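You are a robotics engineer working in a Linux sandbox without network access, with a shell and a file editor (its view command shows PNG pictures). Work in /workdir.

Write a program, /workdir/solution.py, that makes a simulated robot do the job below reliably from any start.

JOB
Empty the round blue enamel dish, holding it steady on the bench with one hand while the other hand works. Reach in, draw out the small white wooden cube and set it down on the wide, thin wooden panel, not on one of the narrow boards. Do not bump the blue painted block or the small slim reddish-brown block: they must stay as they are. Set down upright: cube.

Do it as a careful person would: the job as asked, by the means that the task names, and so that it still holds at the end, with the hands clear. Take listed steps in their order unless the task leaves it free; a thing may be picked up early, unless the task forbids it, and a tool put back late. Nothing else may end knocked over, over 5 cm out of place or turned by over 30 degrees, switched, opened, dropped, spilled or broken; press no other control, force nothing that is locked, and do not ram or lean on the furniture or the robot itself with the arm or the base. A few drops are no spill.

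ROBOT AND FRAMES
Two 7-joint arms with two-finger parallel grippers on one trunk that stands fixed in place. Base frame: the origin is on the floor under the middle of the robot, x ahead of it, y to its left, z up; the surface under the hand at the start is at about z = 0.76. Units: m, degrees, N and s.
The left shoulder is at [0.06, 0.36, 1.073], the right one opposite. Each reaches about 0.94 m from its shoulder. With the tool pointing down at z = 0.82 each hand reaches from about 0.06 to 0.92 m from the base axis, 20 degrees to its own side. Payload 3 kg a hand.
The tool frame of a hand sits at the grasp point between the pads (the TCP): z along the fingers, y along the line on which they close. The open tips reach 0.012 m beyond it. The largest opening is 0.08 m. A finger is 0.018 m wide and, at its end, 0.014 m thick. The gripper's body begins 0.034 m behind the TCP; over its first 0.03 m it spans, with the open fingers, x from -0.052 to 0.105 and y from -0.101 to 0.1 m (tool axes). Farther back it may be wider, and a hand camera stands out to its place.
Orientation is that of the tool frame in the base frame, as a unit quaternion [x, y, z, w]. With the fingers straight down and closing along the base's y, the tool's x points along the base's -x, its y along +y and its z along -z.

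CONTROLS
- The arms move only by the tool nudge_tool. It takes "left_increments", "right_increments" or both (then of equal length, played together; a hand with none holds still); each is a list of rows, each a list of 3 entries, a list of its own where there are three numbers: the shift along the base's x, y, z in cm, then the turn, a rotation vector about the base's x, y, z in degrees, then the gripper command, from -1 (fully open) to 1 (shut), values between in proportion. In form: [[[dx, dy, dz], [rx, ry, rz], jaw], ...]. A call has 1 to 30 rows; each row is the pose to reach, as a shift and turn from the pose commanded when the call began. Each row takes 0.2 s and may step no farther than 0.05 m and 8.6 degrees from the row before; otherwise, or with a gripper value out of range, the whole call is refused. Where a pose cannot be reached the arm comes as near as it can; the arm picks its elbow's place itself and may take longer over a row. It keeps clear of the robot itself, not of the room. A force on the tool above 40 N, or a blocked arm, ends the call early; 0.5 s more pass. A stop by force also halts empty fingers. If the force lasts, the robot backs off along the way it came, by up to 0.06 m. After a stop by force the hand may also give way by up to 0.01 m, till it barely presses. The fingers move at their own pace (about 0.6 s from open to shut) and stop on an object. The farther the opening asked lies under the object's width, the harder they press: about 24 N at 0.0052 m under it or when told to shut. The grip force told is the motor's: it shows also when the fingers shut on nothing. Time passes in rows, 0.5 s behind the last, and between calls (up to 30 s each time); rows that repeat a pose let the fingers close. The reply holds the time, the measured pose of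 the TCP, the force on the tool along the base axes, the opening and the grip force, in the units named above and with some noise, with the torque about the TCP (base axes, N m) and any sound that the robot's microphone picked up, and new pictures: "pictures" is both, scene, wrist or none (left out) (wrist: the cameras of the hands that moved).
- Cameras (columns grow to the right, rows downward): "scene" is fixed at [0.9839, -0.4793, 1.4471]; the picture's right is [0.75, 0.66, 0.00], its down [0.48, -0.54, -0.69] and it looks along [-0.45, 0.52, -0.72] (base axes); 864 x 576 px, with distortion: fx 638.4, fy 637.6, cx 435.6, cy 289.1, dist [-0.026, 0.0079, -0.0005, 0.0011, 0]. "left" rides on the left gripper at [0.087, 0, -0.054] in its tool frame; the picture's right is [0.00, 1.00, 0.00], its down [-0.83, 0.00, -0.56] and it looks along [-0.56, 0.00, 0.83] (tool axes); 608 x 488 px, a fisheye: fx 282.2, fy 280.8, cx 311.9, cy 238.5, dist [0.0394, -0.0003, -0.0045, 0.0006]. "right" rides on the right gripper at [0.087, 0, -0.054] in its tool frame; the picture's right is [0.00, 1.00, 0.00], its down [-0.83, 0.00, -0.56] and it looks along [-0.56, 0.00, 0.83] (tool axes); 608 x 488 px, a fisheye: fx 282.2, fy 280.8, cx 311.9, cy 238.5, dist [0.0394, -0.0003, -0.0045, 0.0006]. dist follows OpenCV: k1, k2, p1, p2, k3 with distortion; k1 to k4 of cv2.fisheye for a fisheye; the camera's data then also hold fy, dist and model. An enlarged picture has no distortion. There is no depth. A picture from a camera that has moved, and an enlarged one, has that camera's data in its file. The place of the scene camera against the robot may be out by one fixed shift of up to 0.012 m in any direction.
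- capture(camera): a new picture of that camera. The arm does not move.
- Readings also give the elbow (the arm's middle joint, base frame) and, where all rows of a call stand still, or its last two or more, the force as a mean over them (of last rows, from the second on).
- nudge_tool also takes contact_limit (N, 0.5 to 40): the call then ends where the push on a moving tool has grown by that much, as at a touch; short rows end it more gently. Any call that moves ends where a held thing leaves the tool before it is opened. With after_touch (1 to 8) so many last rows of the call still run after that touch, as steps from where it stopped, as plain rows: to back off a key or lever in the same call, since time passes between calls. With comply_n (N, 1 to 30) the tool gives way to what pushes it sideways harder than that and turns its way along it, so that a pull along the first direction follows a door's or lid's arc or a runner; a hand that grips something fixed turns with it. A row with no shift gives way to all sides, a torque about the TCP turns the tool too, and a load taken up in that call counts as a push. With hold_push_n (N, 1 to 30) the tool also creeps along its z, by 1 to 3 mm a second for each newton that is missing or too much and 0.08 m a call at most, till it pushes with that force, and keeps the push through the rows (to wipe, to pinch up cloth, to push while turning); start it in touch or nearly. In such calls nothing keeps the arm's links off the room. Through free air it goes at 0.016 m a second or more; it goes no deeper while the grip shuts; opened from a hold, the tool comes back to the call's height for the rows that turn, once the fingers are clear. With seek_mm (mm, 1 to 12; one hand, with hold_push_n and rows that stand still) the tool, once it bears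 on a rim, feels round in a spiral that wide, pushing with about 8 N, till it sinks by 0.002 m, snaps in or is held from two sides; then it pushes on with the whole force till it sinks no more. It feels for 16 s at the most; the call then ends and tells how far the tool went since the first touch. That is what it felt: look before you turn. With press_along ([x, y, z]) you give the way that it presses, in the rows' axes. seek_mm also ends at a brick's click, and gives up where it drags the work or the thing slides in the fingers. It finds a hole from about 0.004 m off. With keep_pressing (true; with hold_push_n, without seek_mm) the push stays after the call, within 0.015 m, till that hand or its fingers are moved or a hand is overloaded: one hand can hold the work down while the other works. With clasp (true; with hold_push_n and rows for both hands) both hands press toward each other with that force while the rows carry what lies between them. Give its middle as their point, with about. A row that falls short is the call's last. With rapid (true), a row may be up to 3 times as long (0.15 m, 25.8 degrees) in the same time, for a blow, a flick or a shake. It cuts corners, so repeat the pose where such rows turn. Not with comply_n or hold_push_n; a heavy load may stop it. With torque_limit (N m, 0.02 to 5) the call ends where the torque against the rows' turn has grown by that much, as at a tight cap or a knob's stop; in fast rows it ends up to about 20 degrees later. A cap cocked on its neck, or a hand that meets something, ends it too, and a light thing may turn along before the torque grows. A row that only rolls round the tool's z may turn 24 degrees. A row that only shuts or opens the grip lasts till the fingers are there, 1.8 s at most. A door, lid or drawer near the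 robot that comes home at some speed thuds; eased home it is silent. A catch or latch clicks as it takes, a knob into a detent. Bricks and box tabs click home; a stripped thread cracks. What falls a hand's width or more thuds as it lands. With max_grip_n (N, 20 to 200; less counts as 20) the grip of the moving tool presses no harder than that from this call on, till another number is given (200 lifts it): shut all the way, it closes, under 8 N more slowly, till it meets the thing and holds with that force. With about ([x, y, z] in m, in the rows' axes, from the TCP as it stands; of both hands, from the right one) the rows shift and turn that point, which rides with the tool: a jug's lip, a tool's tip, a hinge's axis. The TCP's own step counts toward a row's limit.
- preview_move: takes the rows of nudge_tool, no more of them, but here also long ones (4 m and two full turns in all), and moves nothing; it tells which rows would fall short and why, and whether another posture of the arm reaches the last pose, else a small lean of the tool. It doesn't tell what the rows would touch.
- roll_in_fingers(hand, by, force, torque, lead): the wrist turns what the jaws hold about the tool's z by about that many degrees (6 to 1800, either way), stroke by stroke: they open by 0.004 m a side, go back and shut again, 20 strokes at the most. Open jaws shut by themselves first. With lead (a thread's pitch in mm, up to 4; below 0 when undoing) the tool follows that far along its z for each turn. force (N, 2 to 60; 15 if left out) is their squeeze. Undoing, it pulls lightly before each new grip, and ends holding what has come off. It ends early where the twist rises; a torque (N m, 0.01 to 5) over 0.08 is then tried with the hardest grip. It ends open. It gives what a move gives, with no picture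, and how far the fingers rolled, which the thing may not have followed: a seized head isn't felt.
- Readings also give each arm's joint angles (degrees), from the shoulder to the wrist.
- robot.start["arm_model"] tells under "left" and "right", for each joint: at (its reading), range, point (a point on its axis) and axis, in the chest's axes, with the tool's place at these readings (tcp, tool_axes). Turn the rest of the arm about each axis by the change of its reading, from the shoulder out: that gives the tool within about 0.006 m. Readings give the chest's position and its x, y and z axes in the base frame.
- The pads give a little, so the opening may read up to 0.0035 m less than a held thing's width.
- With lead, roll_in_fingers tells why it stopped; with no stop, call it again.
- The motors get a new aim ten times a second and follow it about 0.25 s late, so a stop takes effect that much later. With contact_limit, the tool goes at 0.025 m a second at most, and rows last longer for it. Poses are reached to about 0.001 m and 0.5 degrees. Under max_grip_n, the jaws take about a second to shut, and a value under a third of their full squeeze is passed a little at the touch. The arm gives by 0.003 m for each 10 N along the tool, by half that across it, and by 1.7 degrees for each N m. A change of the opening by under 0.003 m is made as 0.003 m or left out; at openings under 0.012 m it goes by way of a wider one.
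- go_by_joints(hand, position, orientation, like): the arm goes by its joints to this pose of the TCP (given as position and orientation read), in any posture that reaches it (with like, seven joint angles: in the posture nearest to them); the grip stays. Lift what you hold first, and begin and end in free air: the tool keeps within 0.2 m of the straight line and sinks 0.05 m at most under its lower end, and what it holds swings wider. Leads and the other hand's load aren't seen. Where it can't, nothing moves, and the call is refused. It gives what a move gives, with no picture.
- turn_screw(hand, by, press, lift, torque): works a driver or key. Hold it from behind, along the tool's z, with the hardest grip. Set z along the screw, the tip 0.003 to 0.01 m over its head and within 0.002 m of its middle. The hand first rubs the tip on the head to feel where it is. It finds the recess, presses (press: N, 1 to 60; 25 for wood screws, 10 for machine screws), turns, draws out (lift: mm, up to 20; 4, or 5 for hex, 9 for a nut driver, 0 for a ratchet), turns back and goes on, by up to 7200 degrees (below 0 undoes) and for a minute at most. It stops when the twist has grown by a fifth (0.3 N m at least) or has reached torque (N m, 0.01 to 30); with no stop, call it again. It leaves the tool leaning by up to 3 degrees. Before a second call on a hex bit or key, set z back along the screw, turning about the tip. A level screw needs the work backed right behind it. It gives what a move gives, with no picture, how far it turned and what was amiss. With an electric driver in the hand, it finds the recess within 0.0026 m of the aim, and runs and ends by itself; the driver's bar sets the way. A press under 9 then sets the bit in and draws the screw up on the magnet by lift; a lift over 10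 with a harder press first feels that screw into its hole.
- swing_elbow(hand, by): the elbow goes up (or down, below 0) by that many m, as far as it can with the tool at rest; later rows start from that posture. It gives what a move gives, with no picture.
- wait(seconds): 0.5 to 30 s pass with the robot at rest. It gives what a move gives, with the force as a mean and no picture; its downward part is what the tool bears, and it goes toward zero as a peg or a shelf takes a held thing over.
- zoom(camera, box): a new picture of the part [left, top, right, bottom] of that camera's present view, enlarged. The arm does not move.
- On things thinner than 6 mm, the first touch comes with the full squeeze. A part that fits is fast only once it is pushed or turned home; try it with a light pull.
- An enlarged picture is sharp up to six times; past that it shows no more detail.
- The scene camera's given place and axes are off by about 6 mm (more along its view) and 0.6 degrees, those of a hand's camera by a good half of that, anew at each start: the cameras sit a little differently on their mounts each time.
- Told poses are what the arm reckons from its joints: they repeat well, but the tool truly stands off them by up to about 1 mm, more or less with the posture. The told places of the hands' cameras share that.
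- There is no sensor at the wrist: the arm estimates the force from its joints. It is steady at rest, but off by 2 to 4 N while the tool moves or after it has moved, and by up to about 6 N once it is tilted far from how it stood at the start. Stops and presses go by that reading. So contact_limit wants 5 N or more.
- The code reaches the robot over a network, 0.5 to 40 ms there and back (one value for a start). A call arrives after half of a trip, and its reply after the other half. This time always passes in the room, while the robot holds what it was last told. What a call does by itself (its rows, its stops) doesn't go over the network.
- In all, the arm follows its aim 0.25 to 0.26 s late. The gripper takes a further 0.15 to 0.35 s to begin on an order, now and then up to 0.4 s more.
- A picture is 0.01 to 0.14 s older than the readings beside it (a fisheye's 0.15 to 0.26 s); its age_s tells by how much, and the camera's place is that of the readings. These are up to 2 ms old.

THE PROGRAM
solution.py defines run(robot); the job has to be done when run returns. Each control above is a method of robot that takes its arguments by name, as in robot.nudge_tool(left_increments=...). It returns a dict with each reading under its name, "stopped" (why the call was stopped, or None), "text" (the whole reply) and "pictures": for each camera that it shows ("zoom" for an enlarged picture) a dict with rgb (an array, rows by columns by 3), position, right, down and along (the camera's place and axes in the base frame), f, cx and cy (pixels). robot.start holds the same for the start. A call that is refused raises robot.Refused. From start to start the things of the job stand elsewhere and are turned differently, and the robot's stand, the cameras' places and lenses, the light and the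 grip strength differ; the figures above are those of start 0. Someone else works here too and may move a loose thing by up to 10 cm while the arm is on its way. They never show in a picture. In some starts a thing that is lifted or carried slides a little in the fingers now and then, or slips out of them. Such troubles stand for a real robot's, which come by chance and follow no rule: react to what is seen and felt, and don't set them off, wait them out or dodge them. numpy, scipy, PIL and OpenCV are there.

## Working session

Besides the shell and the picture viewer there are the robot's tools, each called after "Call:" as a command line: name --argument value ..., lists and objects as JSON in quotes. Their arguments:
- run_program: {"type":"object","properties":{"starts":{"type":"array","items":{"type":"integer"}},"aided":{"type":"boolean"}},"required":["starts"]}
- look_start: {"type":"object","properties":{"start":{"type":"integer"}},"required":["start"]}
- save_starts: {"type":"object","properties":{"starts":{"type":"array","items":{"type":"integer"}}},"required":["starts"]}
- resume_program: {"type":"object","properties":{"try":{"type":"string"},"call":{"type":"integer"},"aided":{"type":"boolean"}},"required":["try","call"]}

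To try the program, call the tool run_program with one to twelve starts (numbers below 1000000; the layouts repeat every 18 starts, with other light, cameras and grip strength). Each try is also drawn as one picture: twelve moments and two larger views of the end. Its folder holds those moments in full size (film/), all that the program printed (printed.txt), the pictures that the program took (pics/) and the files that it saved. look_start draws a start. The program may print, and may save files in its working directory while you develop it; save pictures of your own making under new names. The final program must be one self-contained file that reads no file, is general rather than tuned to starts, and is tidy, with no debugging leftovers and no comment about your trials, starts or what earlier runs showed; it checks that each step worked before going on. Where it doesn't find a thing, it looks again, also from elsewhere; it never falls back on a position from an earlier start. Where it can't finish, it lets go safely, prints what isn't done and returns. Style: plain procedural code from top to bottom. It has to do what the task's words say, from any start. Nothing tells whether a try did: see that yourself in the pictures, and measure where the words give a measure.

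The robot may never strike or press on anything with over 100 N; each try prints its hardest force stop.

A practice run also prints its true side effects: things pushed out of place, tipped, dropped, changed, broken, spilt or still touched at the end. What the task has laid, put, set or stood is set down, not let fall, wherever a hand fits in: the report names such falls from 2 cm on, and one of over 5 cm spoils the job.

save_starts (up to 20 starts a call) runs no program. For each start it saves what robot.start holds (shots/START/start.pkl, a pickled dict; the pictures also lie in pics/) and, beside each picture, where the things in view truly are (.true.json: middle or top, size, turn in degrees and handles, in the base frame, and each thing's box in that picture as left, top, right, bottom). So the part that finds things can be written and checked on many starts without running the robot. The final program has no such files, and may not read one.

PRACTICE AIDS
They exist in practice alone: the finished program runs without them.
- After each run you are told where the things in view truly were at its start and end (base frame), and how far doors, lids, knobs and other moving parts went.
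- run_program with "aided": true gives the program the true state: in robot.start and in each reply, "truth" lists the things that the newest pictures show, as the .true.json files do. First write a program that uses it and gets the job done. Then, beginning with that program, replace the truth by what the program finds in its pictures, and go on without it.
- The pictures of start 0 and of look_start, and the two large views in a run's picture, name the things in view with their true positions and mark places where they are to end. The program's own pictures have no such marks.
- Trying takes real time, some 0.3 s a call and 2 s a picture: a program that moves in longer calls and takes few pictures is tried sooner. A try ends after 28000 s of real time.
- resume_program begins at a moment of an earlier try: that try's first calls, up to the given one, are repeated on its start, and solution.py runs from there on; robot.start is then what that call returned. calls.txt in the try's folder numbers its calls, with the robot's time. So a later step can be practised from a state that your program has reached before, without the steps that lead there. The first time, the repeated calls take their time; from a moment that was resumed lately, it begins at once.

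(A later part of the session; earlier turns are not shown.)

Call:
run_program --starts '[200,201,202,203,204,205,206,207,208,209,210,211]'

```text
start 200: the program ran to its end; ended at 53 s after 39 calls; force stops 0; side effects: none; picture: runs/011_start200/film.png
truly, at the start (base frame, m): enamel dish middle [0.588, -0.03, 0.778], turned -90.0 degrees; cube offcut middle [0.589, -0.031, 0.784], turned -90.0 degrees; spare panel top top [0.823, -0.03, 0.778], turned -90.0 degrees; painted offcut middle [0.818, 0.109, 0.793], turned -90.0 degrees; slim offcut middle [0.825, -0.172, 0.788], turned -90.0 degrees; yellow tape lock middle [0.765, -0.295, 0.799], slid to 0.0 (shut 0.0, open 0.01); yellow tape measure middle [0.758, -0.335, 0.795], turned 80.0 degrees; yellow tape hook middle [0.76, -0.323, 0.769], slid to -0.0 (shut 0.0, open 0.554); sanding block middle [0.768, 0.3, 0.775], turned -5.0 degrees; small try square middle [0.843, -0.52, 0.765], turned 0.0 degrees; red pencil middle [0.898, -0.38, 0.764], turned -10.0 degrees; front nail middle [0.918, 0.315, 0.818], slid to 0.0 (shut 0.0, open 0.029); spare panel middle [0.823, -0.03, 0.769], turned -89.0 degrees; middle nail middle [0.978, 0.315, 0.818], slid to 0.0 (shut 0.0, open 0.029)
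truly, at the end (base frame, m): enamel dish middle [0.586, -0.03, 0.778], turned -92.0 degrees; cube offcut middle [0.777, -0.042, 0.798], turned -93.0 degrees; spare panel top top [0.823, -0.03, 0.778], turned -90.0 degrees; painted offcut middle [0.818, 0.109, 0.793], turned -90.0 degrees; slim offcut middle [0.825, -0.172, 0.788], turned -90.0 degrees; yellow tape lock middle [0.765, -0.295, 0.799], slid to 0.0 (shut 0.0, open 0.01); yellow tape measure middle [0.758, -0.335, 0.795], turned 80.0 degrees; yellow tape hook middle [0.76, -0.323, 0.769], slid to -0.0 (shut 0.0, open 0.554); sanding block middle [0.768, 0.3, 0.775], turned -5.0 degrees; front nail middle [0.918, 0.315, 0.818], slid to 0.0 (shut 0.0, open 0.029); small try square middle [0.843, -0.52, 0.765], turned 0.0 degrees; spare panel middle [0.823, -0.03, 0.769], turned -89.0 degrees; red pencil middle [0.898, -0.38, 0.764], turned -10.0 degrees; middle nail middle [0.978, 0.315, 0.818], slid to 0.0 (shut 0.0, open 0.029); nailed block middle [0.978, 0.315, 0.782], turned 0.0 degrees
truly, parts that move: yellow tape lock slides from 0 (shut) to 10 (open) mm: 0 at the start, 0 to 0 on the way, 0 at the end; yellow tape hook slides from 0 (shut) to 554 (open) mm: -0 at the start, -0 to -0 on the way, -0 at the end; front nail slides from 0 (shut) to 29 (open) mm: 0 at the start, 0 to 0 on the way, 0 at the end; middle nail slides from 0 (shut) to 29 (open) mm: 0 at the start, 0 to 0 on the way, 0 at the end
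The dish is empty and the cube stands on the panel.

start 201: the program ran to its end; ended at 54 s after 39 calls; force stops 0; side effects: none; picture: runs/011_start201/film.png
truly, at the start (base frame, m): enamel dish middle [0.555, 0.02, 0.778], turned -90.0 degrees; cube offcut middle [0.556, 0.019, 0.784], turned -90.0 degrees; spare panel top top [0.79, 0.02, 0.778], turned -90.0 degrees; painted offcut middle [0.785, 0.159, 0.793], turned -90.0 degrees; slim offcut middle [0.792, -0.122, 0.788], turned -90.0 degrees; yellow tape lock middle [0.732, -0.245, 0.799], slid to 0.0 (shut 0.0, open 0.01); yellow tape measure middle [0.725, -0.285, 0.795], turned 80.0 degrees; sanding block middle [0.735, 0.35, 0.775], turned -5.0 degrees; yellow tape hook middle [0.727, -0.273, 0.769], slid to -0.0 (shut 0.0, open 0.554); front nail middle [0.885, 0.365, 0.818], slid to 0.0 (shut 0.0, open 0.029); red pencil middle [0.865, -0.33, 0.764], turned -10.0 degrees; spare panel middle [0.79, 0.02, 0.769], turned -89.0 degrees; small try square middle [0.893, -0.47, 0.765], turned 0.0 degrees
truly, at the end (base frame, m): enamel dish middle [0.553, 0.021, 0.778], turned -92.0 degrees; cube offcut middle [0.744, 0.011, 0.798], turned -94.0 degrees; spare panel top top [0.79, 0.02, 0.778], turned -90.0 degrees; painted offcut middle [0.785, 0.159, 0.793], turned -90.0 degrees; slim offcut middle [0.792, -0.122, 0.788], turned -90.0 degrees; yellow tape lock middle [0.732, -0.245, 0.799], slid to 0.0 (shut 0.0, open 0.01); yellow tape measure middle [0.725, -0.285, 0.795], turned 80.0 degrees; yellow tape hook middle [0.727, -0.273, 0.769], slid to -0.0 (shut 0.0, open 0.554); sanding block middle [0.735, 0.35, 0.775], turned -5.0 degrees; front nail middle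 [0.885, 0.365, 0.818], slid to 0.0 (shut 0.0, open 0.029); spare panel middle [0.79, 0.02, 0.769], turned -89.0 degrees; red pencil middle [0.865, -0.33, 0.764], turned -10.0 degrees; small try square middle [0.893, -0.47, 0.765], turned 0.0 degrees; middle nail middle [0.945, 0.365, 0.818], slid to 0.0 (shut 0.0, open 0.029); nailed block middle [0.945, 0.365, 0.782], turned 0.0 degrees
truly, parts that move: yellow tape lock slides from 0 (shut) to 10 (open) mm: 0 at the start, 0 to 0 on the way, 0 at the end; yellow tape hook slides from 0 (shut) to 554 (open) mm: -0 at the start, -0 to -0 on the way, -0 at the end; front nail slides from 0 (shut) to 29 (open) mm: 0 at the start, 0 to 0 on the way, 0 at the end; sundries drawer slides from 0 (shut) to 320 (open) mm: 0 at the start, 0 to 0 on the way, 0 at the end; tool drawer slides from 0 (shut) to 320 (open) mm: 0 at the start, 0 to 0 on the way, 0 at the end; middle nail slides from 0 (shut) to 29 (open) mm: 0 at the start, 0 to 0 on the way, 0 at the end
The dish is empty and the cube stands on the panel.

start 202: the program ran to its end; ended at 52 s after 39 calls; force stops 0; side effects: none; picture: runs/011_start202/film.png
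truly, at the start (base frame, m): enamel dish middle [0.595, 0.02, 0.778], turned -90.0 degrees; cube offcut middle [0.596, 0.019, 0.784], turned -90.0 degrees; spare panel top top [0.83, 0.02, 0.778], turned -90.0 degrees; painted offcut middle [0.825, 0.159, 0.793], turned -90.0 degrees; slim offcut middle [0.832, -0.122, 0.788], turned -90.0 degrees; sanding block middle [0.775, 0.35, 0.775], turned -5.0 degrees; yellow tape lock middle [0.772, -0.245, 0.799], slid to 0.0 (shut 0.0, open 0.01); yellow tape measure middle [0.765, -0.285, 0.795], turned 80.0 degrees; yellow tape hook middle [0.767, -0.273, 0.769], slid to -0.0 (shut 0.0, open 0.554); spare panel middle [0.83, 0.02, 0.769], turned -89.0 degrees; small try square middle [0.843, -0.47, 0.765], turned 0.0 degrees; sundries drawer middle [0.593, 0.04, 0.632], slid to 0.0 (shut 0.0, open 0.32); front nail middle [0.925, 0.365, 0.818], slid to 0.0 (shut 0.0, open 0.029)
truly, at the end (base frame, m): enamel dish middle [0.592, 0.021, 0.778], turned -92.0 degrees; cube offcut middle [0.782, 0.006, 0.798], turned -95.0 degrees; spare panel top top [0.83, 0.02, 0.778], turned -90.0 degrees; painted offcut middle [0.825, 0.159, 0.793], turned -90.0 degrees; slim offcut middle [0.832, -0.122, 0.788], turned -90.0 degrees; yellow tape lock middle [0.772, -0.245, 0.799], slid to 0.0 (shut 0.0, open 0.01); yellow tape measure middle [0.765, -0.285, 0.795], turned 80.0 degrees; yellow tape hook middle [0.767, -0.273, 0.769], slid to -0.0 (shut 0.0, open 0.554); sanding block middle [0.775, 0.35, 0.775], turned -5.0 degrees; front nail middle [0.925, 0.365, 0.818], slid to 0.0 (shut 0.0, open 0.029); small try square middle [0.843, -0.47, 0.765], turned 0.0 degrees; spare panel middle [0.83, 0.02, 0.769], turned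 -89.0 degrees; red pencil middle [0.905, -0.33, 0.764], turned -10.0 degrees; middle nail middle [0.985, 0.365, 0.818], slid to 0.0 (shut 0.0, open 0.029); nailed block middle [0.985, 0.365, 0.782], turned 0.0 degrees
truly, parts that move: yellow tape lock slides from 0 (shut) to 10 (open) mm: 0 at the start, 0 to 0 on the way, 0 at the end; yellow tape hook slides from 0 (shut) to 554 (open) mm: -0 at the start, -0 to -0 on the way, -0 at the end; sundries drawer slides from 0 (shut) to 320 (open) mm: 0 at the start, 0 to 0 on the way, 0 at the end; front nail slides from 0 (shut) to 29 (open) mm: 0 at the start, 0 to 0 on the way, 0 at the end; tool drawer slides from 0 (shut) to 320 (open) mm: 0 at the start, 0 to 0 on the way, 0 at the end; middle nail slides from 0 (shut) to 29 (open) mm: 0 at the start, 0 to 0 on the way, 0 at the end
The dish is empty and the cube stands on the panel.

start 203: the program ran to its end; ended at 54 s after 39 calls; force stops 0; side effects: none; picture: runs/011_start203/film.png
truly, at the start (base frame, m): enamel dish middle [0.484, 0.02, 0.778], turned -90.0 degrees; cube offcut middle [0.485, 0.019, 0.784], turned -90.0 degrees; spare panel top top [0.719, 0.02, 0.778], turned -90.0 degrees; painted offcut middle [0.714, 0.159, 0.793], turned -90.0 degrees; slim offcut middle [0.721, -0.122, 0.788], turned -90.0 degrees; yellow tape lock middle [0.661, -0.245, 0.799], slid to 0.0 (shut 0.0, open 0.01); yellow tape measure middle [0.654, -0.285, 0.795], turned 80.0 degrees; yellow tape hook middle [0.656, -0.273, 0.769], slid to -0.0 (shut 0.0, open 0.554); red pencil middle [0.794, -0.33, 0.764], turned -10.0 degrees; sanding block middle [0.664, 0.35, 0.775], turned -5.0 degrees; small try square middle [0.843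, -0.47, 0.765], turned 0.0 degrees; felt waxing block middle [0.919, -0.28, 0.774], turned -80.0 degrees; spare panel middle [0.719, 0.02, 0.769], turned -89.0 degrees; front nail middle [0.814, 0.365, 0.818], slid to 0.0 (shut 0.0, open 0.029)
truly, at the end (base frame, m): enamel dish middle [0.482, 0.02, 0.778], turned -92.0 degrees; cube offcut middle [0.676, 0.008, 0.798], turned -92.0 degrees; spare panel top top [0.719, 0.02, 0.778], turned -90.0 degrees; painted offcut middle [0.714, 0.159, 0.793], turned -90.0 degrees; slim offcut middle [0.721, -0.122, 0.788], turned -90.0 degrees; yellow tape lock middle [0.661, -0.245, 0.799], slid to 0.0 (shut 0.0, open 0.01); yellow tape measure middle [0.654, -0.285, 0.795], turned 80.0 degrees; yellow tape hook middle [0.656, -0.273, 0.769], slid to -0.0 (shut 0.0, open 0.554); sanding block middle [0.664, 0.35, 0.775], turned -5.0 degrees; front nail middle [0.814, 0.365, 0.818], slid to 0.0 (shut 0.0, open 0.029); spare panel middle [0.719, 0.02, 0.769], turned -89.0 degrees; red pencil middle [0.794, -0.33, 0.764], turned -10.0 degrees; middle nail middle [0.874, 0.365, 0.818], slid to 0.0 (shut 0.0, open 0.029); small try square middle [0.843, -0.47, 0.765], turned 0.0 degrees; sundries drawer middle [0.593, 0.04, 0.632], slid to 0.0 (shut 0.0, open 0.32); nailed block middle [0.874, 0.365, 0.782], turned 0.0 degrees
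truly, parts that move: yellow tape lock slides from 0 (shut) to 10 (open) mm: 0 at the start, 0 to 0 on the way, 0 at the end; yellow tape hook slides from 0 (shut) to 554 (open) mm: -0 at the start, -0 to -0 on the way, -0 at the end; front nail slides from 0 (shut) to 29 (open) mm: 0 at the start, 0 to 0 on the way, 0 at the end; middle nail slides from 0 (shut) to 29 (open) mm: 0 at the start, 0 to 0 on the way, 0 at the end; sundries drawer slides from 0 (shut) to 320 (open) mm: 0 at the start, 0 to 0 on the way, 0 at the end; tool drawer slides from 0 (shut) to 320 (open) mm: 0 at the start, 0 to 0 on the way, 0 at the end
The dish is empty and the cube stands on the panel.

start 204: the program ran to its end; ended at 67 s after 52 calls; force stops 0; side effects: offcut tipped; picture: runs/011_start204/film.png
truly, at the start (base frame, m): enamel dish middle [0.519, 0.02, 0.778], turned -90.0 degrees; cube offcut middle [0.52, 0.019, 0.784], turned -90.0 degrees; spare panel top top [0.754, 0.02, 0.778], turned -90.0 degrees; painted offcut middle [0.749, 0.159, 0.793], turned -90.0 degrees; slim offcut middle [0.756, -0.122, 0.788], turned -90.0 degrees; yellow tape lock middle [0.696, -0.245, 0.799], slid to 0.0 (shut 0.0, open 0.01); yellow tape measure middle [0.689, -0.285, 0.795], turned 80.0 degrees; sanding block middle [0.699, 0.35, 0.775], turned -5.0 degrees; yellow tape hook middle [0.691, -0.273, 0.769], slid to -0.0 (shut 0.0, open 0.554); front nail middle [0.849, 0.365, 0.818], slid to 0.0 (shut 0.0, open 0.029); spare panel middle [0.754, 0.02, 0.769], turned -89.0 degrees; red pencil middle [0.829, -0.33, 0.764], turned -10.0 degrees; small try square middle [0.843, -0.47, 0.765], turned 0.0 degrees
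truly, at the end (base frame, m): enamel dish middle [0.517, 0.02, 0.778], turned -92.0 degrees; cube offcut middle [0.711, 0.001, 0.798], turned 165.0 degrees; spare panel top top [0.754, 0.02, 0.778], turned -90.0 degrees; painted offcut middle [0.749, 0.159, 0.793], turned -90.0 degrees; slim offcut middle [0.756, -0.122, 0.788], turned -90.0 degrees; yellow tape lock middle [0.696, -0.245, 0.799], slid to 0.0 (shut 0.0, open 0.01); yellow tape measure middle [0.689, -0.285, 0.795], turned 80.0 degrees; yellow tape hook middle [0.691, -0.273, 0.769], slid to -0.0 (shut 0.0, open 0.554); sanding block middle [0.699, 0.35, 0.775], turned -5.0 degrees; front nail middle [0.849, 0.365, 0.818], slid to 0.0 (shut 0.0, open 0.029); spare panel middle [0.754, 0.02, 0.769], turned -89.0 degrees; red pencil middle [0.829, -0.33, 0.764], turned -10.0 degrees; small try square middle [0.843, -0.47, 0.765], turned 0.0 degrees; middle nail middle [0.909, 0.365, 0.818], slid to 0.0 (shut 0.0, open 0.029); nailed block middle [0.909, 0.365, 0.782], turned 0.0 degrees
truly, parts that move: yellow tape lock slides from 0 (shut) to 10 (open) mm: 0 at the start, 0 to 0 on the way, 0 at the end; yellow tape hook slides from 0 (shut) to 554 (open) mm: -0 at the start, -0 to -0 on the way, -0 at the end; front nail slides from 0 (shut) to 29 (open) mm: 0 at the start, 0 to 0 on the way, 0 at the end; sundries drawer slides from 0 (shut) to 320 (open) mm: 0 at the start, 0 to 0 on the way, 0 at the end; tool drawer slides from 0 (shut) to 320 (open) mm: 0 at the start, 0 to 0 on the way, 0 at the end; middle nail slides from 0 (shut) to 29 (open) mm: 0 at the start, 0 to 0 on the way, 0 at the end
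Trying again: the right hand fell short of its pose (stopped in row 3 (right hand): the held thing left the tool; the commanded pose is now the measured one)
The dish is empty and the cube stands on the panel.

start 205: the program ran to its end; ended at 109 s after 87 calls; force stops 0; side effects: offcut tipped; picture: runs/011_start205/film.png
truly, at the start (base frame, m): enamel dish middle [0.481, -0.03, 0.778], turned -90.0 degrees; cube offcut middle [0.482, -0.031, 0.784], turned -90.0 degrees; spare panel top top [0.716, -0.03, 0.778], turned -90.0 degrees; painted offcut middle [0.711, 0.109, 0.793], turned -90.0 degrees; slim offcut middle [0.718, -0.172, 0.788], turned -90.0 degrees; yellow tape lock middle [0.658, -0.295, 0.799], slid to 0.0 (shut 0.0, open 0.01); sanding block middle [0.661, 0.3, 0.775], turned -5.0 degrees; yellow tape measure middle [0.651, -0.335, 0.795], turned 80.0 degrees; yellow tape hook middle [0.653, -0.323, 0.769], slid to -0.0 (shut 0.0, open 0.554); front nail middle [0.811, 0.315, 0.818], slid to 0.0 (shut 0.0, open 0.029); middle nail middle [0.871, 0.315, 0.818], slid to 0.0 (shut 0.0, open 0.029); nailed block middle [0.871, 0.315, 0.782], turned 0.0 degrees; spare panel middle [0.716, -0.03, 0.769], turned -89.0 degrees; back nail middle [0.931, 0.315, 0.818], slid to 0.0 (shut 0.0, open 0.029)
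truly, at the end (base frame, m): enamel dish middle [0.48, -0.029, 0.778], turned -92.0 degrees; cube offcut middle [0.675, -0.04, 0.798], turned 180.0 degrees; spare panel top top [0.716, -0.03, 0.778], turned -90.0 degrees; painted offcut middle [0.711, 0.109, 0.793], turned -90.0 degrees; slim offcut middle [0.718, -0.172, 0.788], turned -90.0 degrees; yellow tape lock middle [0.658, -0.295, 0.799], slid to 0.0 (shut 0.0, open 0.01); yellow tape measure middle [0.651, -0.335, 0.795], turned 80.0 degrees; yellow tape hook middle [0.653, -0.323, 0.769], slid to -0.0 (shut 0.0, open 0.554); sanding block middle [0.661, 0.3, 0.775], turned -5.0 degrees; front nail middle [0.811, 0.315, 0.818], slid to 0.0 (shut 0.0, open 0.029); spare panel middle [0.716, -0.03, 0.769], turned -89.0 degrees; red pencil middle [0.791, -0.38, 0.764], turned -10.0 degrees; middle nail middle [0.871, 0.315, 0.818], slid to 0.0 (shut 0.0, open 0.029); small try square middle [0.843, -0.52, 0.765], turned 0.0 degrees; sundries drawer middle [0.593, -0.01, 0.632], slid to 0.0 (shut 0.0, open 0.32); nailed block middle [0.871, 0.315, 0.782], turned 0.0 degrees
truly, parts that move: yellow tape lock slides from 0 (shut) to 10 (open) mm: 0 at the start, 0 to 0 on the way, 0 at the end; yellow tape hook slides from 0 (shut) to 554 (open) mm: -0 at the start, -0 to -0 on the way, -0 at the end; front nail slides from 0 (shut) to 29 (open) mm: 0 at the start, 0 to 0 on the way, 0 at the end; middle nail slides from 0 (shut) to 29 (open) mm: 0 at the start, 0 to 0 on the way, 0 at the end; back nail slides from 0 (shut) to 29 (open) mm: 0 at the start, 0 to 0 on the way, 0 at the end; sundries drawer slides from 0 (shut) to 320 (open) mm: 0 at the start, 0 to 0 on the way, 0 at the end
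Trying again: the right hand fell short of its pose (stopped in row 3 (right hand): the held thing left the tool; the commanded pose is now the measured one)
Trying again: the right hand fell short of its pose (stopped in row 3 (right hand): the held thing left the tool; the commanded pose is now the measured one)
Trying again: the right hand fell short of its pose (stopped in row 3 (right hand): the held thing left the tool; the commanded pose is now the measured one)
Trying again: the right hand fell short of its pose (stopped in row 3 (right hand): the held thing left the tool; the commanded pose is now the measured one)
The dish is empty and the cube stands on the panel.

start 206: the program ran to its end; ended at 53 s after 39 calls; force stops 0; side effects: none; picture: runs/011_start206/film.png
truly, at the start (base frame, m): enamel dish middle [0.6, 0.06, 0.778], turned -90.0 degrees; cube offcut middle [0.601, 0.059, 0.784], turned -90.0 degrees; spare panel top top [0.835, 0.06, 0.778], turned -90.0 degrees; painted offcut middle [0.83, 0.199, 0.793], turned -90.0 degrees; slim offcut middle [0.837, -0.082, 0.788], turned -90.0 degrees; yellow tape lock middle [0.777, -0.205, 0.799], slid to 0.0 (shut 0.0, open 0.01); yellow tape measure middle [0.77, -0.245, 0.795], turned 80.0 degrees; yellow tape hook middle [0.772, -0.233, 0.769], slid to -0.0 (shut 0.0, open 0.554); sanding block middle [0.78, 0.39, 0.775], turned -5.0 degrees; spare panel middle [0.835, 0.06, 0.769], turned -89.0 degrees; red pencil middle [0.91, -0.29, 0.764], turned -10.0 degrees; sundries drawer middle [0.643, 0.04, 0.632], slid to 0.0 (shut 0.0, open 0.32); small try square middle [0.893, -0.47, 0.765], turned 0.0 degrees; front nail middle [0.93, 0.405, 0.818], slid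 to 0.0 (shut 0.0, open 0.029)
truly, at the end (base frame, m): enamel dish middle [0.598, 0.062, 0.778], turned -91.0 degrees; cube offcut middle [0.794, 0.045, 0.798], turned -108.0 degrees; spare panel top top [0.835, 0.06, 0.778], turned -90.0 degrees; painted offcut middle [0.83, 0.199, 0.793], turned -90.0 degrees; slim offcut middle [0.837, -0.082, 0.788], turned -90.0 degrees; yellow tape lock middle [0.777, -0.205, 0.799], slid to 0.0 (shut 0.0, open 0.01); yellow tape measure middle [0.77, -0.245, 0.795], turned 80.0 degrees; yellow tape hook middle [0.772, -0.233, 0.769], slid to -0.0 (shut 0.0, open 0.554); sanding block middle [0.78, 0.39, 0.775], turned -5.0 degrees; front nail middle [0.93, 0.405, 0.818], slid to 0.0 (shut 0.0, open 0.029); spare panel middle [0.835, 0.06, 0.769], turned -89.0 degrees; red pencil middle [0.91, -0.29, 0.764], turned -10.0 degrees; middle nail middle [0.99, 0.405, 0.818], slid to 0.0 (shut 0.0, open 0.029); small try square middle [0.893, -0.47, 0.765], turned 0.0 degrees; nailed block middle [0.99, 0.405, 0.782], turned 0.0 degrees
truly, parts that move: yellow tape lock slides from 0 (shut) to 10 (open) mm: 0 at the start, 0 to 0 on the way, 0 at the end; yellow tape hook slides from 0 (shut) to 554 (open) mm: -0 at the start, -0 to -0 on the way, -0 at the end; sundries drawer slides from 0 (shut) to 320 (open) mm: 0 at the start, 0 to 0 on the way, 0 at the end; front nail slides from 0 (shut) to 29 (open) mm: 0 at the start, 0 to 0 on the way, 0 at the end; tool drawer slides from 0 (shut) to 320 (open) mm: 0 at the start, 0 to 0 on the way, 0 at the end; middle nail slides from 0 (shut) to 29 (open) mm: 0 at the start, 0 to 0 on the way, 0 at the end
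The dish is empty and the cube stands on the panel.

start 207: the program ran to its end; ended at 52 s after 39 calls; force stops 0; side effects: none; picture: runs/011_start207/film.png
truly, at the start (base frame, m): enamel dish middle [0.5, 0.071, 0.778], turned -90.0 degrees; cube offcut middle [0.501, 0.07, 0.784], turned -90.0 degrees; spare panel top top [0.735, 0.071, 0.778], turned -90.0 degrees; painted offcut middle [0.73, 0.21, 0.793], turned -90.0 degrees; slim offcut middle [0.737, -0.071, 0.788], turned -90.0 degrees; yellow tape lock middle [0.677, -0.194, 0.799], slid to 0.0 (shut 0.0, open 0.01); yellow tape measure middle [0.67, -0.234, 0.795], turned 80.0 degrees; yellow tape hook middle [0.672, -0.222, 0.769], slid to -0.0 (shut 0.0, open 0.554); sanding block middle [0.68, 0.401, 0.775], turned -5.0 degrees; front nail middle [0.83, 0.416, 0.818], slid to 0.0 (shut 0.0, open 0.029); spare panel middle [0.735, 0.071, 0.769], turned -89.0 degrees; middle nail middle [0.89, 0.416, 0.818], slid to 0.0 (shut 0.0, open 0.029); red pencil middle [0.81, -0.279, 0.764], turned -10.0 degrees; nailed block middle [0.89, 0.416, 0.782], turned 0.0 degrees; back nail middle [0.95, 0.416, 0.818], slid to 0.0 (shut 0.0, open 0.029)
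truly, at the end (base frame, m): enamel dish middle [0.498, 0.071, 0.778], turned -92.0 degrees; cube offcut middle [0.693, 0.054, 0.798], turned -92.0 degrees; spare panel top top [0.735, 0.071, 0.778], turned -90.0 degrees; painted offcut middle [0.73, 0.21, 0.793], turned -90.0 degrees; slim offcut middle [0.737, -0.071, 0.788], turned -90.0 degrees; yellow tape lock middle [0.677, -0.194, 0.799], slid to 0.0 (shut 0.0, open 0.01); yellow tape measure middle [0.67, -0.234, 0.795], turned 80.0 degrees; yellow tape hook middle [0.672, -0.222, 0.769], slid to -0.0 (shut 0.0, open 0.554); sanding block middle [0.68, 0.401, 0.775], turned -5.0 degrees; front nail middle [0.83, 0.416, 0.818], slid to 0.0 (shut 0.0, open 0.029); spare panel middle [0.735, 0.071, 0.769], turned -89.0 degrees; red pencil middle [0.81, -0.279, 0.764], turned -10.0 degrees; middle nail middle [0.89, 0.416, 0.818], slid to 0.0 (shut 0.0, open 0.029); small try square middle [0.793, -0.47, 0.765], turned 0.0 degrees; nailed block middle [0.89, 0.416, 0.782], turned 0.0 degrees
truly, parts that move: yellow tape lock slides from 0 (shut) to 10 (open) mm: 0 at the start, 0 to 0 on the way, 0 at the end; yellow tape hook slides from 0 (shut) to 554 (open) mm: -0 at the start, -0 to -0 on the way, -0 at the end; front nail slides from 0 (shut) to 29 (open) mm: 0 at the start, 0 to 0 on the way, 0 at the end; middle nail slides from 0 (shut) to 29 (open) mm: 0 at the start, 0 to 0 on the way, 0 at the end; back nail slides from 0 (shut) to 29 (open) mm: 0 at the start, 0 to 0 on the way, 0 at the end
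The dish is empty and the cube stands on the panel.

start 208: the program ran to its end; ended at 54 s after 39 calls; force stops 0; side effects: none; picture: runs/011_start208/film.png
truly, at the start (base frame, m): enamel dish middle [0.55, -0.025, 0.778], turned -90.0 degrees; cube offcut middle [0.551, -0.026, 0.784], turned -90.0 degrees; spare panel top top [0.785, -0.025, 0.778], turned -90.0 degrees; painted offcut middle [0.78, 0.114, 0.793], turned -90.0 degrees; slim offcut middle [0.787, -0.167, 0.788], turned -90.0 degrees; yellow tape lock middle [0.727, -0.29, 0.799], slid to 0.0 (shut 0.0, open 0.01); yellow tape measure middle [0.72, -0.33, 0.795], turned 80.0 degrees; yellow tape hook middle [0.722, -0.318, 0.769], slid to -0.0 (shut 0.0, open 0.554); sanding block middle [0.73, 0.305, 0.775], turned -5.0 degrees; spare panel middle [0.785, -0.025, 0.769], turned -89.0 degrees
truly, at the end (base frame, m): enamel dish middle [0.548, -0.025, 0.778], turned -92.0 degrees; cube offcut middle [0.739, -0.041, 0.798], turned -92.0 degrees; spare panel top top [0.785, -0.025, 0.778], turned -90.0 degrees; painted offcut middle [0.78, 0.114, 0.793], turned -90.0 degrees; slim offcut middle [0.787, -0.167, 0.788], turned -90.0 degrees; yellow tape lock middle [0.727, -0.29, 0.799], slid to 0.0 (shut 0.0, open 0.01); yellow tape measure middle [0.72, -0.33, 0.795], turned 80.0 degrees; yellow tape hook middle [0.722, -0.318, 0.769], slid to -0.0 (shut 0.0, open 0.554); sanding block middle [0.73, 0.305, 0.775], turned -5.0 degrees; small try square middle [0.843, -0.47, 0.765], turned 0.0 degrees; front nail middle [0.88, 0.32, 0.818], slid to 0.0 (shut 0.0, open 0.029); spare panel middle [0.785, -0.025, 0.769], turned -89.0 degrees; red pencil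 middle [0.86, -0.375, 0.764], turned -10.0 degrees; middle nail middle [0.94, 0.32, 0.818], slid to 0.0 (shut 0.0, open 0.029); nailed block middle [0.94, 0.32, 0.782], turned 0.0 degrees
truly, parts that move: yellow tape lock slides from 0 (shut) to 10 (open) mm: 0 at the start, 0 to 0 on the way, 0 at the end; yellow tape hook slides from 0 (shut) to 554 (open) mm: -0 at the start, -0 to -0 on the way, -0 at the end; front nail slides from 0 (shut) to 29 (open) mm: 0 at the start, 0 to 0 on the way, 0 at the end; sundries drawer slides from 0 (shut) to 320 (open) mm: 0 at the start, 0 to 0 on the way, 0 at the end; middle nail slides from 0 (shut) to 29 (open) mm: 0 at the start, 0 to 0 on the way, 0 at the end
The dish is empty and the cube stands on the panel.

start 209: the program ran to its end; ended at 52 s after 39 calls; force stops 0; side effects: none; picture: runs/011_start209/film.png
truly, at the start (base frame, m): enamel dish middle [0.498, 0.07, 0.778], turned -90.0 degrees; cube offcut middle [0.499, 0.069, 0.784], turned -90.0 degrees; spare panel top top [0.733, 0.07, 0.778], turned -90.0 degrees; painted offcut middle [0.728, 0.209, 0.793], turned -90.0 degrees; slim offcut middle [0.735, -0.072, 0.788], turned -90.0 degrees; yellow tape lock middle [0.675, -0.195, 0.799], slid to 0.0 (shut 0.0, open 0.01); yellow tape measure middle [0.668, -0.235, 0.795], turned 80.0 degrees; yellow tape hook middle [0.67, -0.223, 0.769], slid to -0.0 (shut 0.0, open 0.554); sanding block middle [0.678, 0.4, 0.775], turned -5.0 degrees; spare panel middle [0.733, 0.07, 0.769], turned -89.0 degrees; front nail middle [0.828, 0.415, 0.818], slid to 0.0 (shut 0.0, open 0.029); red pencil middle [0.808, -0.28, 0.764], turned -10.0 degrees; sundries drawer middle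 [0.643, 0.09, 0.632], slid to 0.0 (shut 0.0, open 0.32)
truly, at the end (base frame, m): enamel dish middle [0.497, 0.07, 0.778], turned -91.0 degrees; cube offcut middle [0.688, 0.051, 0.798], turned -93.0 degrees; spare panel top top [0.733, 0.07, 0.778], turned -90.0 degrees; painted offcut middle [0.728, 0.209, 0.793], turned -90.0 degrees; slim offcut middle [0.735, -0.072, 0.788], turned -90.0 degrees; yellow tape lock middle [0.675, -0.195, 0.799], slid to 0.0 (shut 0.0, open 0.01); yellow tape measure middle [0.668, -0.235, 0.795], turned 80.0 degrees; yellow tape hook middle [0.67, -0.223, 0.769], slid to -0.0 (shut 0.0, open 0.554); sanding block middle [0.678, 0.4, 0.775], turned -5.0 degrees; front nail middle [0.828, 0.415, 0.818], slid to 0.0 (shut 0.0, open 0.029); spare panel middle [0.733, 0.07, 0.769], turned -89.0 degrees; red pencil middle [0.808, -0.28, 0.764], turned -10.0 degrees; middle nail middle [0.888, 0.415, 0.818], slid to 0.0 (shut 0.0, open 0.029); nailed block middle [0.888, 0.415, 0.782], turned 0.0 degrees; sundries drawer middle [0.643, 0.09, 0.632], slid to 0.0 (shut 0.0, open 0.32)
truly, parts that move: yellow tape lock slides from 0 (shut) to 10 (open) mm: 0 at the start, 0 to 0 on the way, 0 at the end; yellow tape hook slides from 0 (shut) to 554 (open) mm: -0 at the start, -0 to -0 on the way, -0 at the end; front nail slides from 0 (shut) to 29 (open) mm: 0 at the start, 0 to 0 on the way, 0 at the end; sundries drawer slides from 0 (shut) to 320 (open) mm: 0 at the start, 0 to 0 on the way, 0 at the end; middle nail slides from 0 (shut) to 29 (open) mm: 0 at the start, 0 to 0 on the way, 0 at the end
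The dish is empty and the cube stands on the panel.

start 210: the program ran to its end; ended at 52 s after 39 calls; force stops 0; side effects: none; picture: runs/011_start210/film.png
truly, at the start (base frame, m): enamel dish middle [0.453, 0.02, 0.778], turned -90.0 degrees; cube offcut middle [0.454, 0.019, 0.784], turned -90.0 degrees; spare panel top top [0.688, 0.02, 0.778], turned -90.0 degrees; painted offcut middle [0.683, 0.159, 0.793], turned -90.0 degrees; slim offcut middle [0.69, -0.122, 0.788], turned -90.0 degrees; yellow tape lock middle [0.63, -0.245, 0.799], slid to 0.0 (shut 0.0, open 0.01); yellow tape measure middle [0.623, -0.285, 0.795], turned 80.0 degrees; yellow tape hook middle [0.625, -0.273, 0.769], slid to -0.0 (shut 0.0, open 0.554); sanding block middle [0.633, 0.35, 0.775], turned -5.0 degrees; spare panel middle [0.688, 0.02, 0.769], turned -89.0 degrees; front nail middle [0.783, 0.365, 0.818], slid to 0.0 (shut 0.0, open 0.029); red pencil middle [0.763, -0.33, 0.764], turned -10.0 degrees; middle nail middle [0.843, 0.365, 0.818], slid to 0.0 (shut 0.0, open 0.029); small try square middle [0.793, -0.47, 0.765], turned 0.0 degrees; nailed block middle [0.843, 0.365, 0.782], turned 0.0 degrees; felt waxing block middle [0.888, -0.28, 0.774], turned -80.0 degrees
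truly, at the end (base frame, m): enamel dish middle [0.451, 0.02, 0.778], turned -92.0 degrees; cube offcut middle [0.642, 0.011, 0.798], turned -95.0 degrees; spare panel top top [0.688, 0.02, 0.778], turned -90.0 degrees; painted offcut middle [0.683, 0.159, 0.793], turned -90.0 degrees; slim offcut middle [0.69, -0.122, 0.788], turned -90.0 degrees; yellow tape lock middle [0.63, -0.245, 0.799], slid to 0.0 (shut 0.0, open 0.01); yellow tape measure middle [0.623, -0.285, 0.795], turned 80.0 degrees; yellow tape hook middle [0.625, -0.273, 0.769], slid to -0.0 (shut 0.0, open 0.554); sanding block middle [0.633, 0.35, 0.775], turned -5.0 degrees; front nail middle [0.783, 0.365, 0.818], slid to 0.0 (shut 0.0, open 0.029); spare panel middle [0.688, 0.02, 0.769], turned -89.0 degrees; red pencil middle [0.763, -0.33, 0.764], turned -10.0 degrees; small try square middle [0.793, -0.47, 0.765], turned 0.0 degrees; middle nail middle [0.843, 0.365, 0.818], slid to 0.0 (shut 0.0, open 0.029); sundries drawer middle [0.543, 0.04, 0.632], slid to 0.0 (shut 0.0, open 0.32); nailed block middle [0.843, 0.365, 0.782], turned 0.0 degrees
truly, parts that move: yellow tape lock slides from 0 (shut) to 10 (open) mm: 0 at the start, 0 to 0 on the way, 0 at the end; yellow tape hook slides from 0 (shut) to 554 (open) mm: -0 at the start, -0 to -0 on the way, -0 at the end; front nail slides from 0 (shut) to 29 (open) mm: 0 at the start, 0 to 0 on the way, 0 at the end; middle nail slides from 0 (shut) to 29 (open) mm: 0 at the start, 0 to 0 on the way, 0 at the end; sundries drawer slides from 0 (shut) to 320 (open) mm: 0 at the start, 0 to 0 on the way, 0 at the end
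The dish is empty and the cube stands on the panel.

start 211: the program ran to its end; ended at 54 s after 39 calls; force stops 0; side effects: none; picture: runs/011_start211/film.png
truly, at the start (base frame, m): enamel dish middle [0.6, -0.023, 0.778], turned -90.0 degrees; cube offcut middle [0.601, -0.024, 0.784], turned -90.0 degrees; spare panel top top [0.835, -0.023, 0.778], turned -90.0 degrees; painted offcut middle [0.83, 0.116, 0.793], turned -90.0 degrees; slim offcut middle [0.837, -0.165, 0.788], turned -90.0 degrees; yellow tape lock middle [0.777, -0.288, 0.799], slid to 0.0 (shut 0.0, open 0.01); yellow tape measure middle [0.77, -0.328, 0.795], turned 80.0 degrees; yellow tape hook middle [0.772, -0.316, 0.769], slid to -0.0 (shut 0.0, open 0.554); sanding block middle [0.78, 0.307, 0.775], turned -5.0 degrees; small try square middle [0.893, -0.47, 0.765], turned 0.0 degrees; spare panel middle [0.835, -0.023, 0.769], turned -89.0 degrees; red pencil middle [0.91, -0.373, 0.764], turned -10.0 degrees
truly, at the end (base frame, m): enamel dish middle [0.598, -0.024, 0.778], turned -92.0 degrees; cube offcut middle [0.792, -0.032, 0.798], turned -93.0 degrees; spare panel top top [0.835, -0.023, 0.778], turned -90.0 degrees; painted offcut middle [0.83, 0.116, 0.793], turned -90.0 degrees; slim offcut middle [0.837, -0.165, 0.788], turned -90.0 degrees; yellow tape lock middle [0.777, -0.288, 0.799], slid to 0.0 (shut 0.0, open 0.01); yellow tape measure middle [0.77, -0.328, 0.795], turned 80.0 degrees; yellow tape hook middle [0.772, -0.316, 0.769], slid to -0.0 (shut 0.0, open 0.554); sanding block middle [0.78, 0.307, 0.775], turned -5.0 degrees; small try square middle [0.893, -0.47, 0.765], turned 0.0 degrees; front nail middle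 [0.93, 0.322, 0.818], slid to 0.0 (shut 0.0, open 0.029); spare panel middle [0.835, -0.023, 0.769], turned -89.0 degrees; red pencil middle [0.91, -0.373, 0.764], turned -10.0 degrees; middle nail middle [0.99, 0.322, 0.818], slid to 0.0 (shut 0.0, open 0.029); nailed block middle [0.99, 0.322, 0.782], turned 0.0 degrees
truly, parts that move: yellow tape lock slides from 0 (shut) to 10 (open) mm: 0 at the start, 0 to 0 on the way, 0 at the end; yellow tape hook slides from 0 (shut) to 554 (open) mm: -0 at the start, -0 to -0 on the way, -0 at the end; front nail slides from 0 (shut) to 29 (open) mm: 0 at the start, 0 to 0 on the way, 0 at the end; sundries drawer slides from 0 (shut) to 320 (open) mm: 0 at the start, 0 to 0 on the way, 0 at the end; middle nail slides from 0 (shut) to 29 (open) mm: 0 at the start, 0 to 0 on the way, 0 at the end
The dish is empty and the cube stands on the panel.
```

```bash
cd /workdir && ls && cat build.sh && ls runs | tail -20 && cat runs/011_start204/calls.txt | head -80
```

```text
__pycache__
act.py
build.sh
cam.py
data.py
dbg.py
geo.py
head.py
keep
kin.py
lg.py
mont.py
o1.txt
o2.txt
opt.py
opt2.py
pics
pk.py
runs
see.py
shots
sol.py
solution.py
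start0
t1.py
t10.py
t2.py
t3.py
t4.py
t5.py
t6.py
t7.py
t8.py
t9.py
tab.py
#!/bin/sh
cd /workdir; cat see.py act.py "$@" > solution.py; python3 -m py_compile solution.py && wc -l solution.py
008_start0
008_start8
009_start0
009_start8
010_start0
010_start112
010_start113
010_start8
011_start200
011_start201
011_start202
011_start203
011_start204
011_start205
011_start206
011_start207
011_start208
011_start209
011_start210
011_start211
1 0.2 s capture
2 3.1 s nudge_tool
3 6.6 s nudge_tool
4 6.6 s capture
5 9.0 s nudge_tool
6 9.0 s capture
7 11.2 s nudge_tool
8 13.1 s nudge_tool
9 13.2 s capture
10 14.5 s nudge_tool
11 14.6 s capture
12 15.6 s nudge_tool
13 16.9 s nudge_tool
14 18.6 s nudge_tool
15 19.9 s nudge_tool
16 19.9 s capture
17 22.2 s nudge_tool
18 22.3 s capture
19 23.5 s nudge_tool
20 24.8 s nudge_tool
21 24.9 s capture
22 25.9 s nudge_tool
23 28.2 s nudge_tool
24 29.7 s nudge_tool
25 31.1 s nudge_tool
26 32.7 s nudge_tool
27 34.2 s nudge_tool
28 34.2 s capture
29 36.3 s nudge_tool
30 36.3 s capture
31 37.8 s nudge_tool
32 39.1 s nudge_tool
33 39.1 s capture
34 40.2 s nudge_tool
35 42.6 s nudge_tool
36 43.5 s nudge_tool
37 45.0 s nudge_tool
38 46.4 s nudge_tool
39 47.7 s nudge_tool
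40 49.8 s nudge_tool
41 51.9 s nudge_tool
42 53.3 s nudge_tool
43 54.8 s nudge_tool
44 56.5 s nudge_tool
45 56.5 s capture
46 58.8 s nudge_tool
47 58.9 s capture
48 61.1 s nudge_tool
49 62.6 s nudge_tool
50 63.5 s nudge_tool
51 64.8 s nudge_tool
52 66.8 s nudge_tool
```

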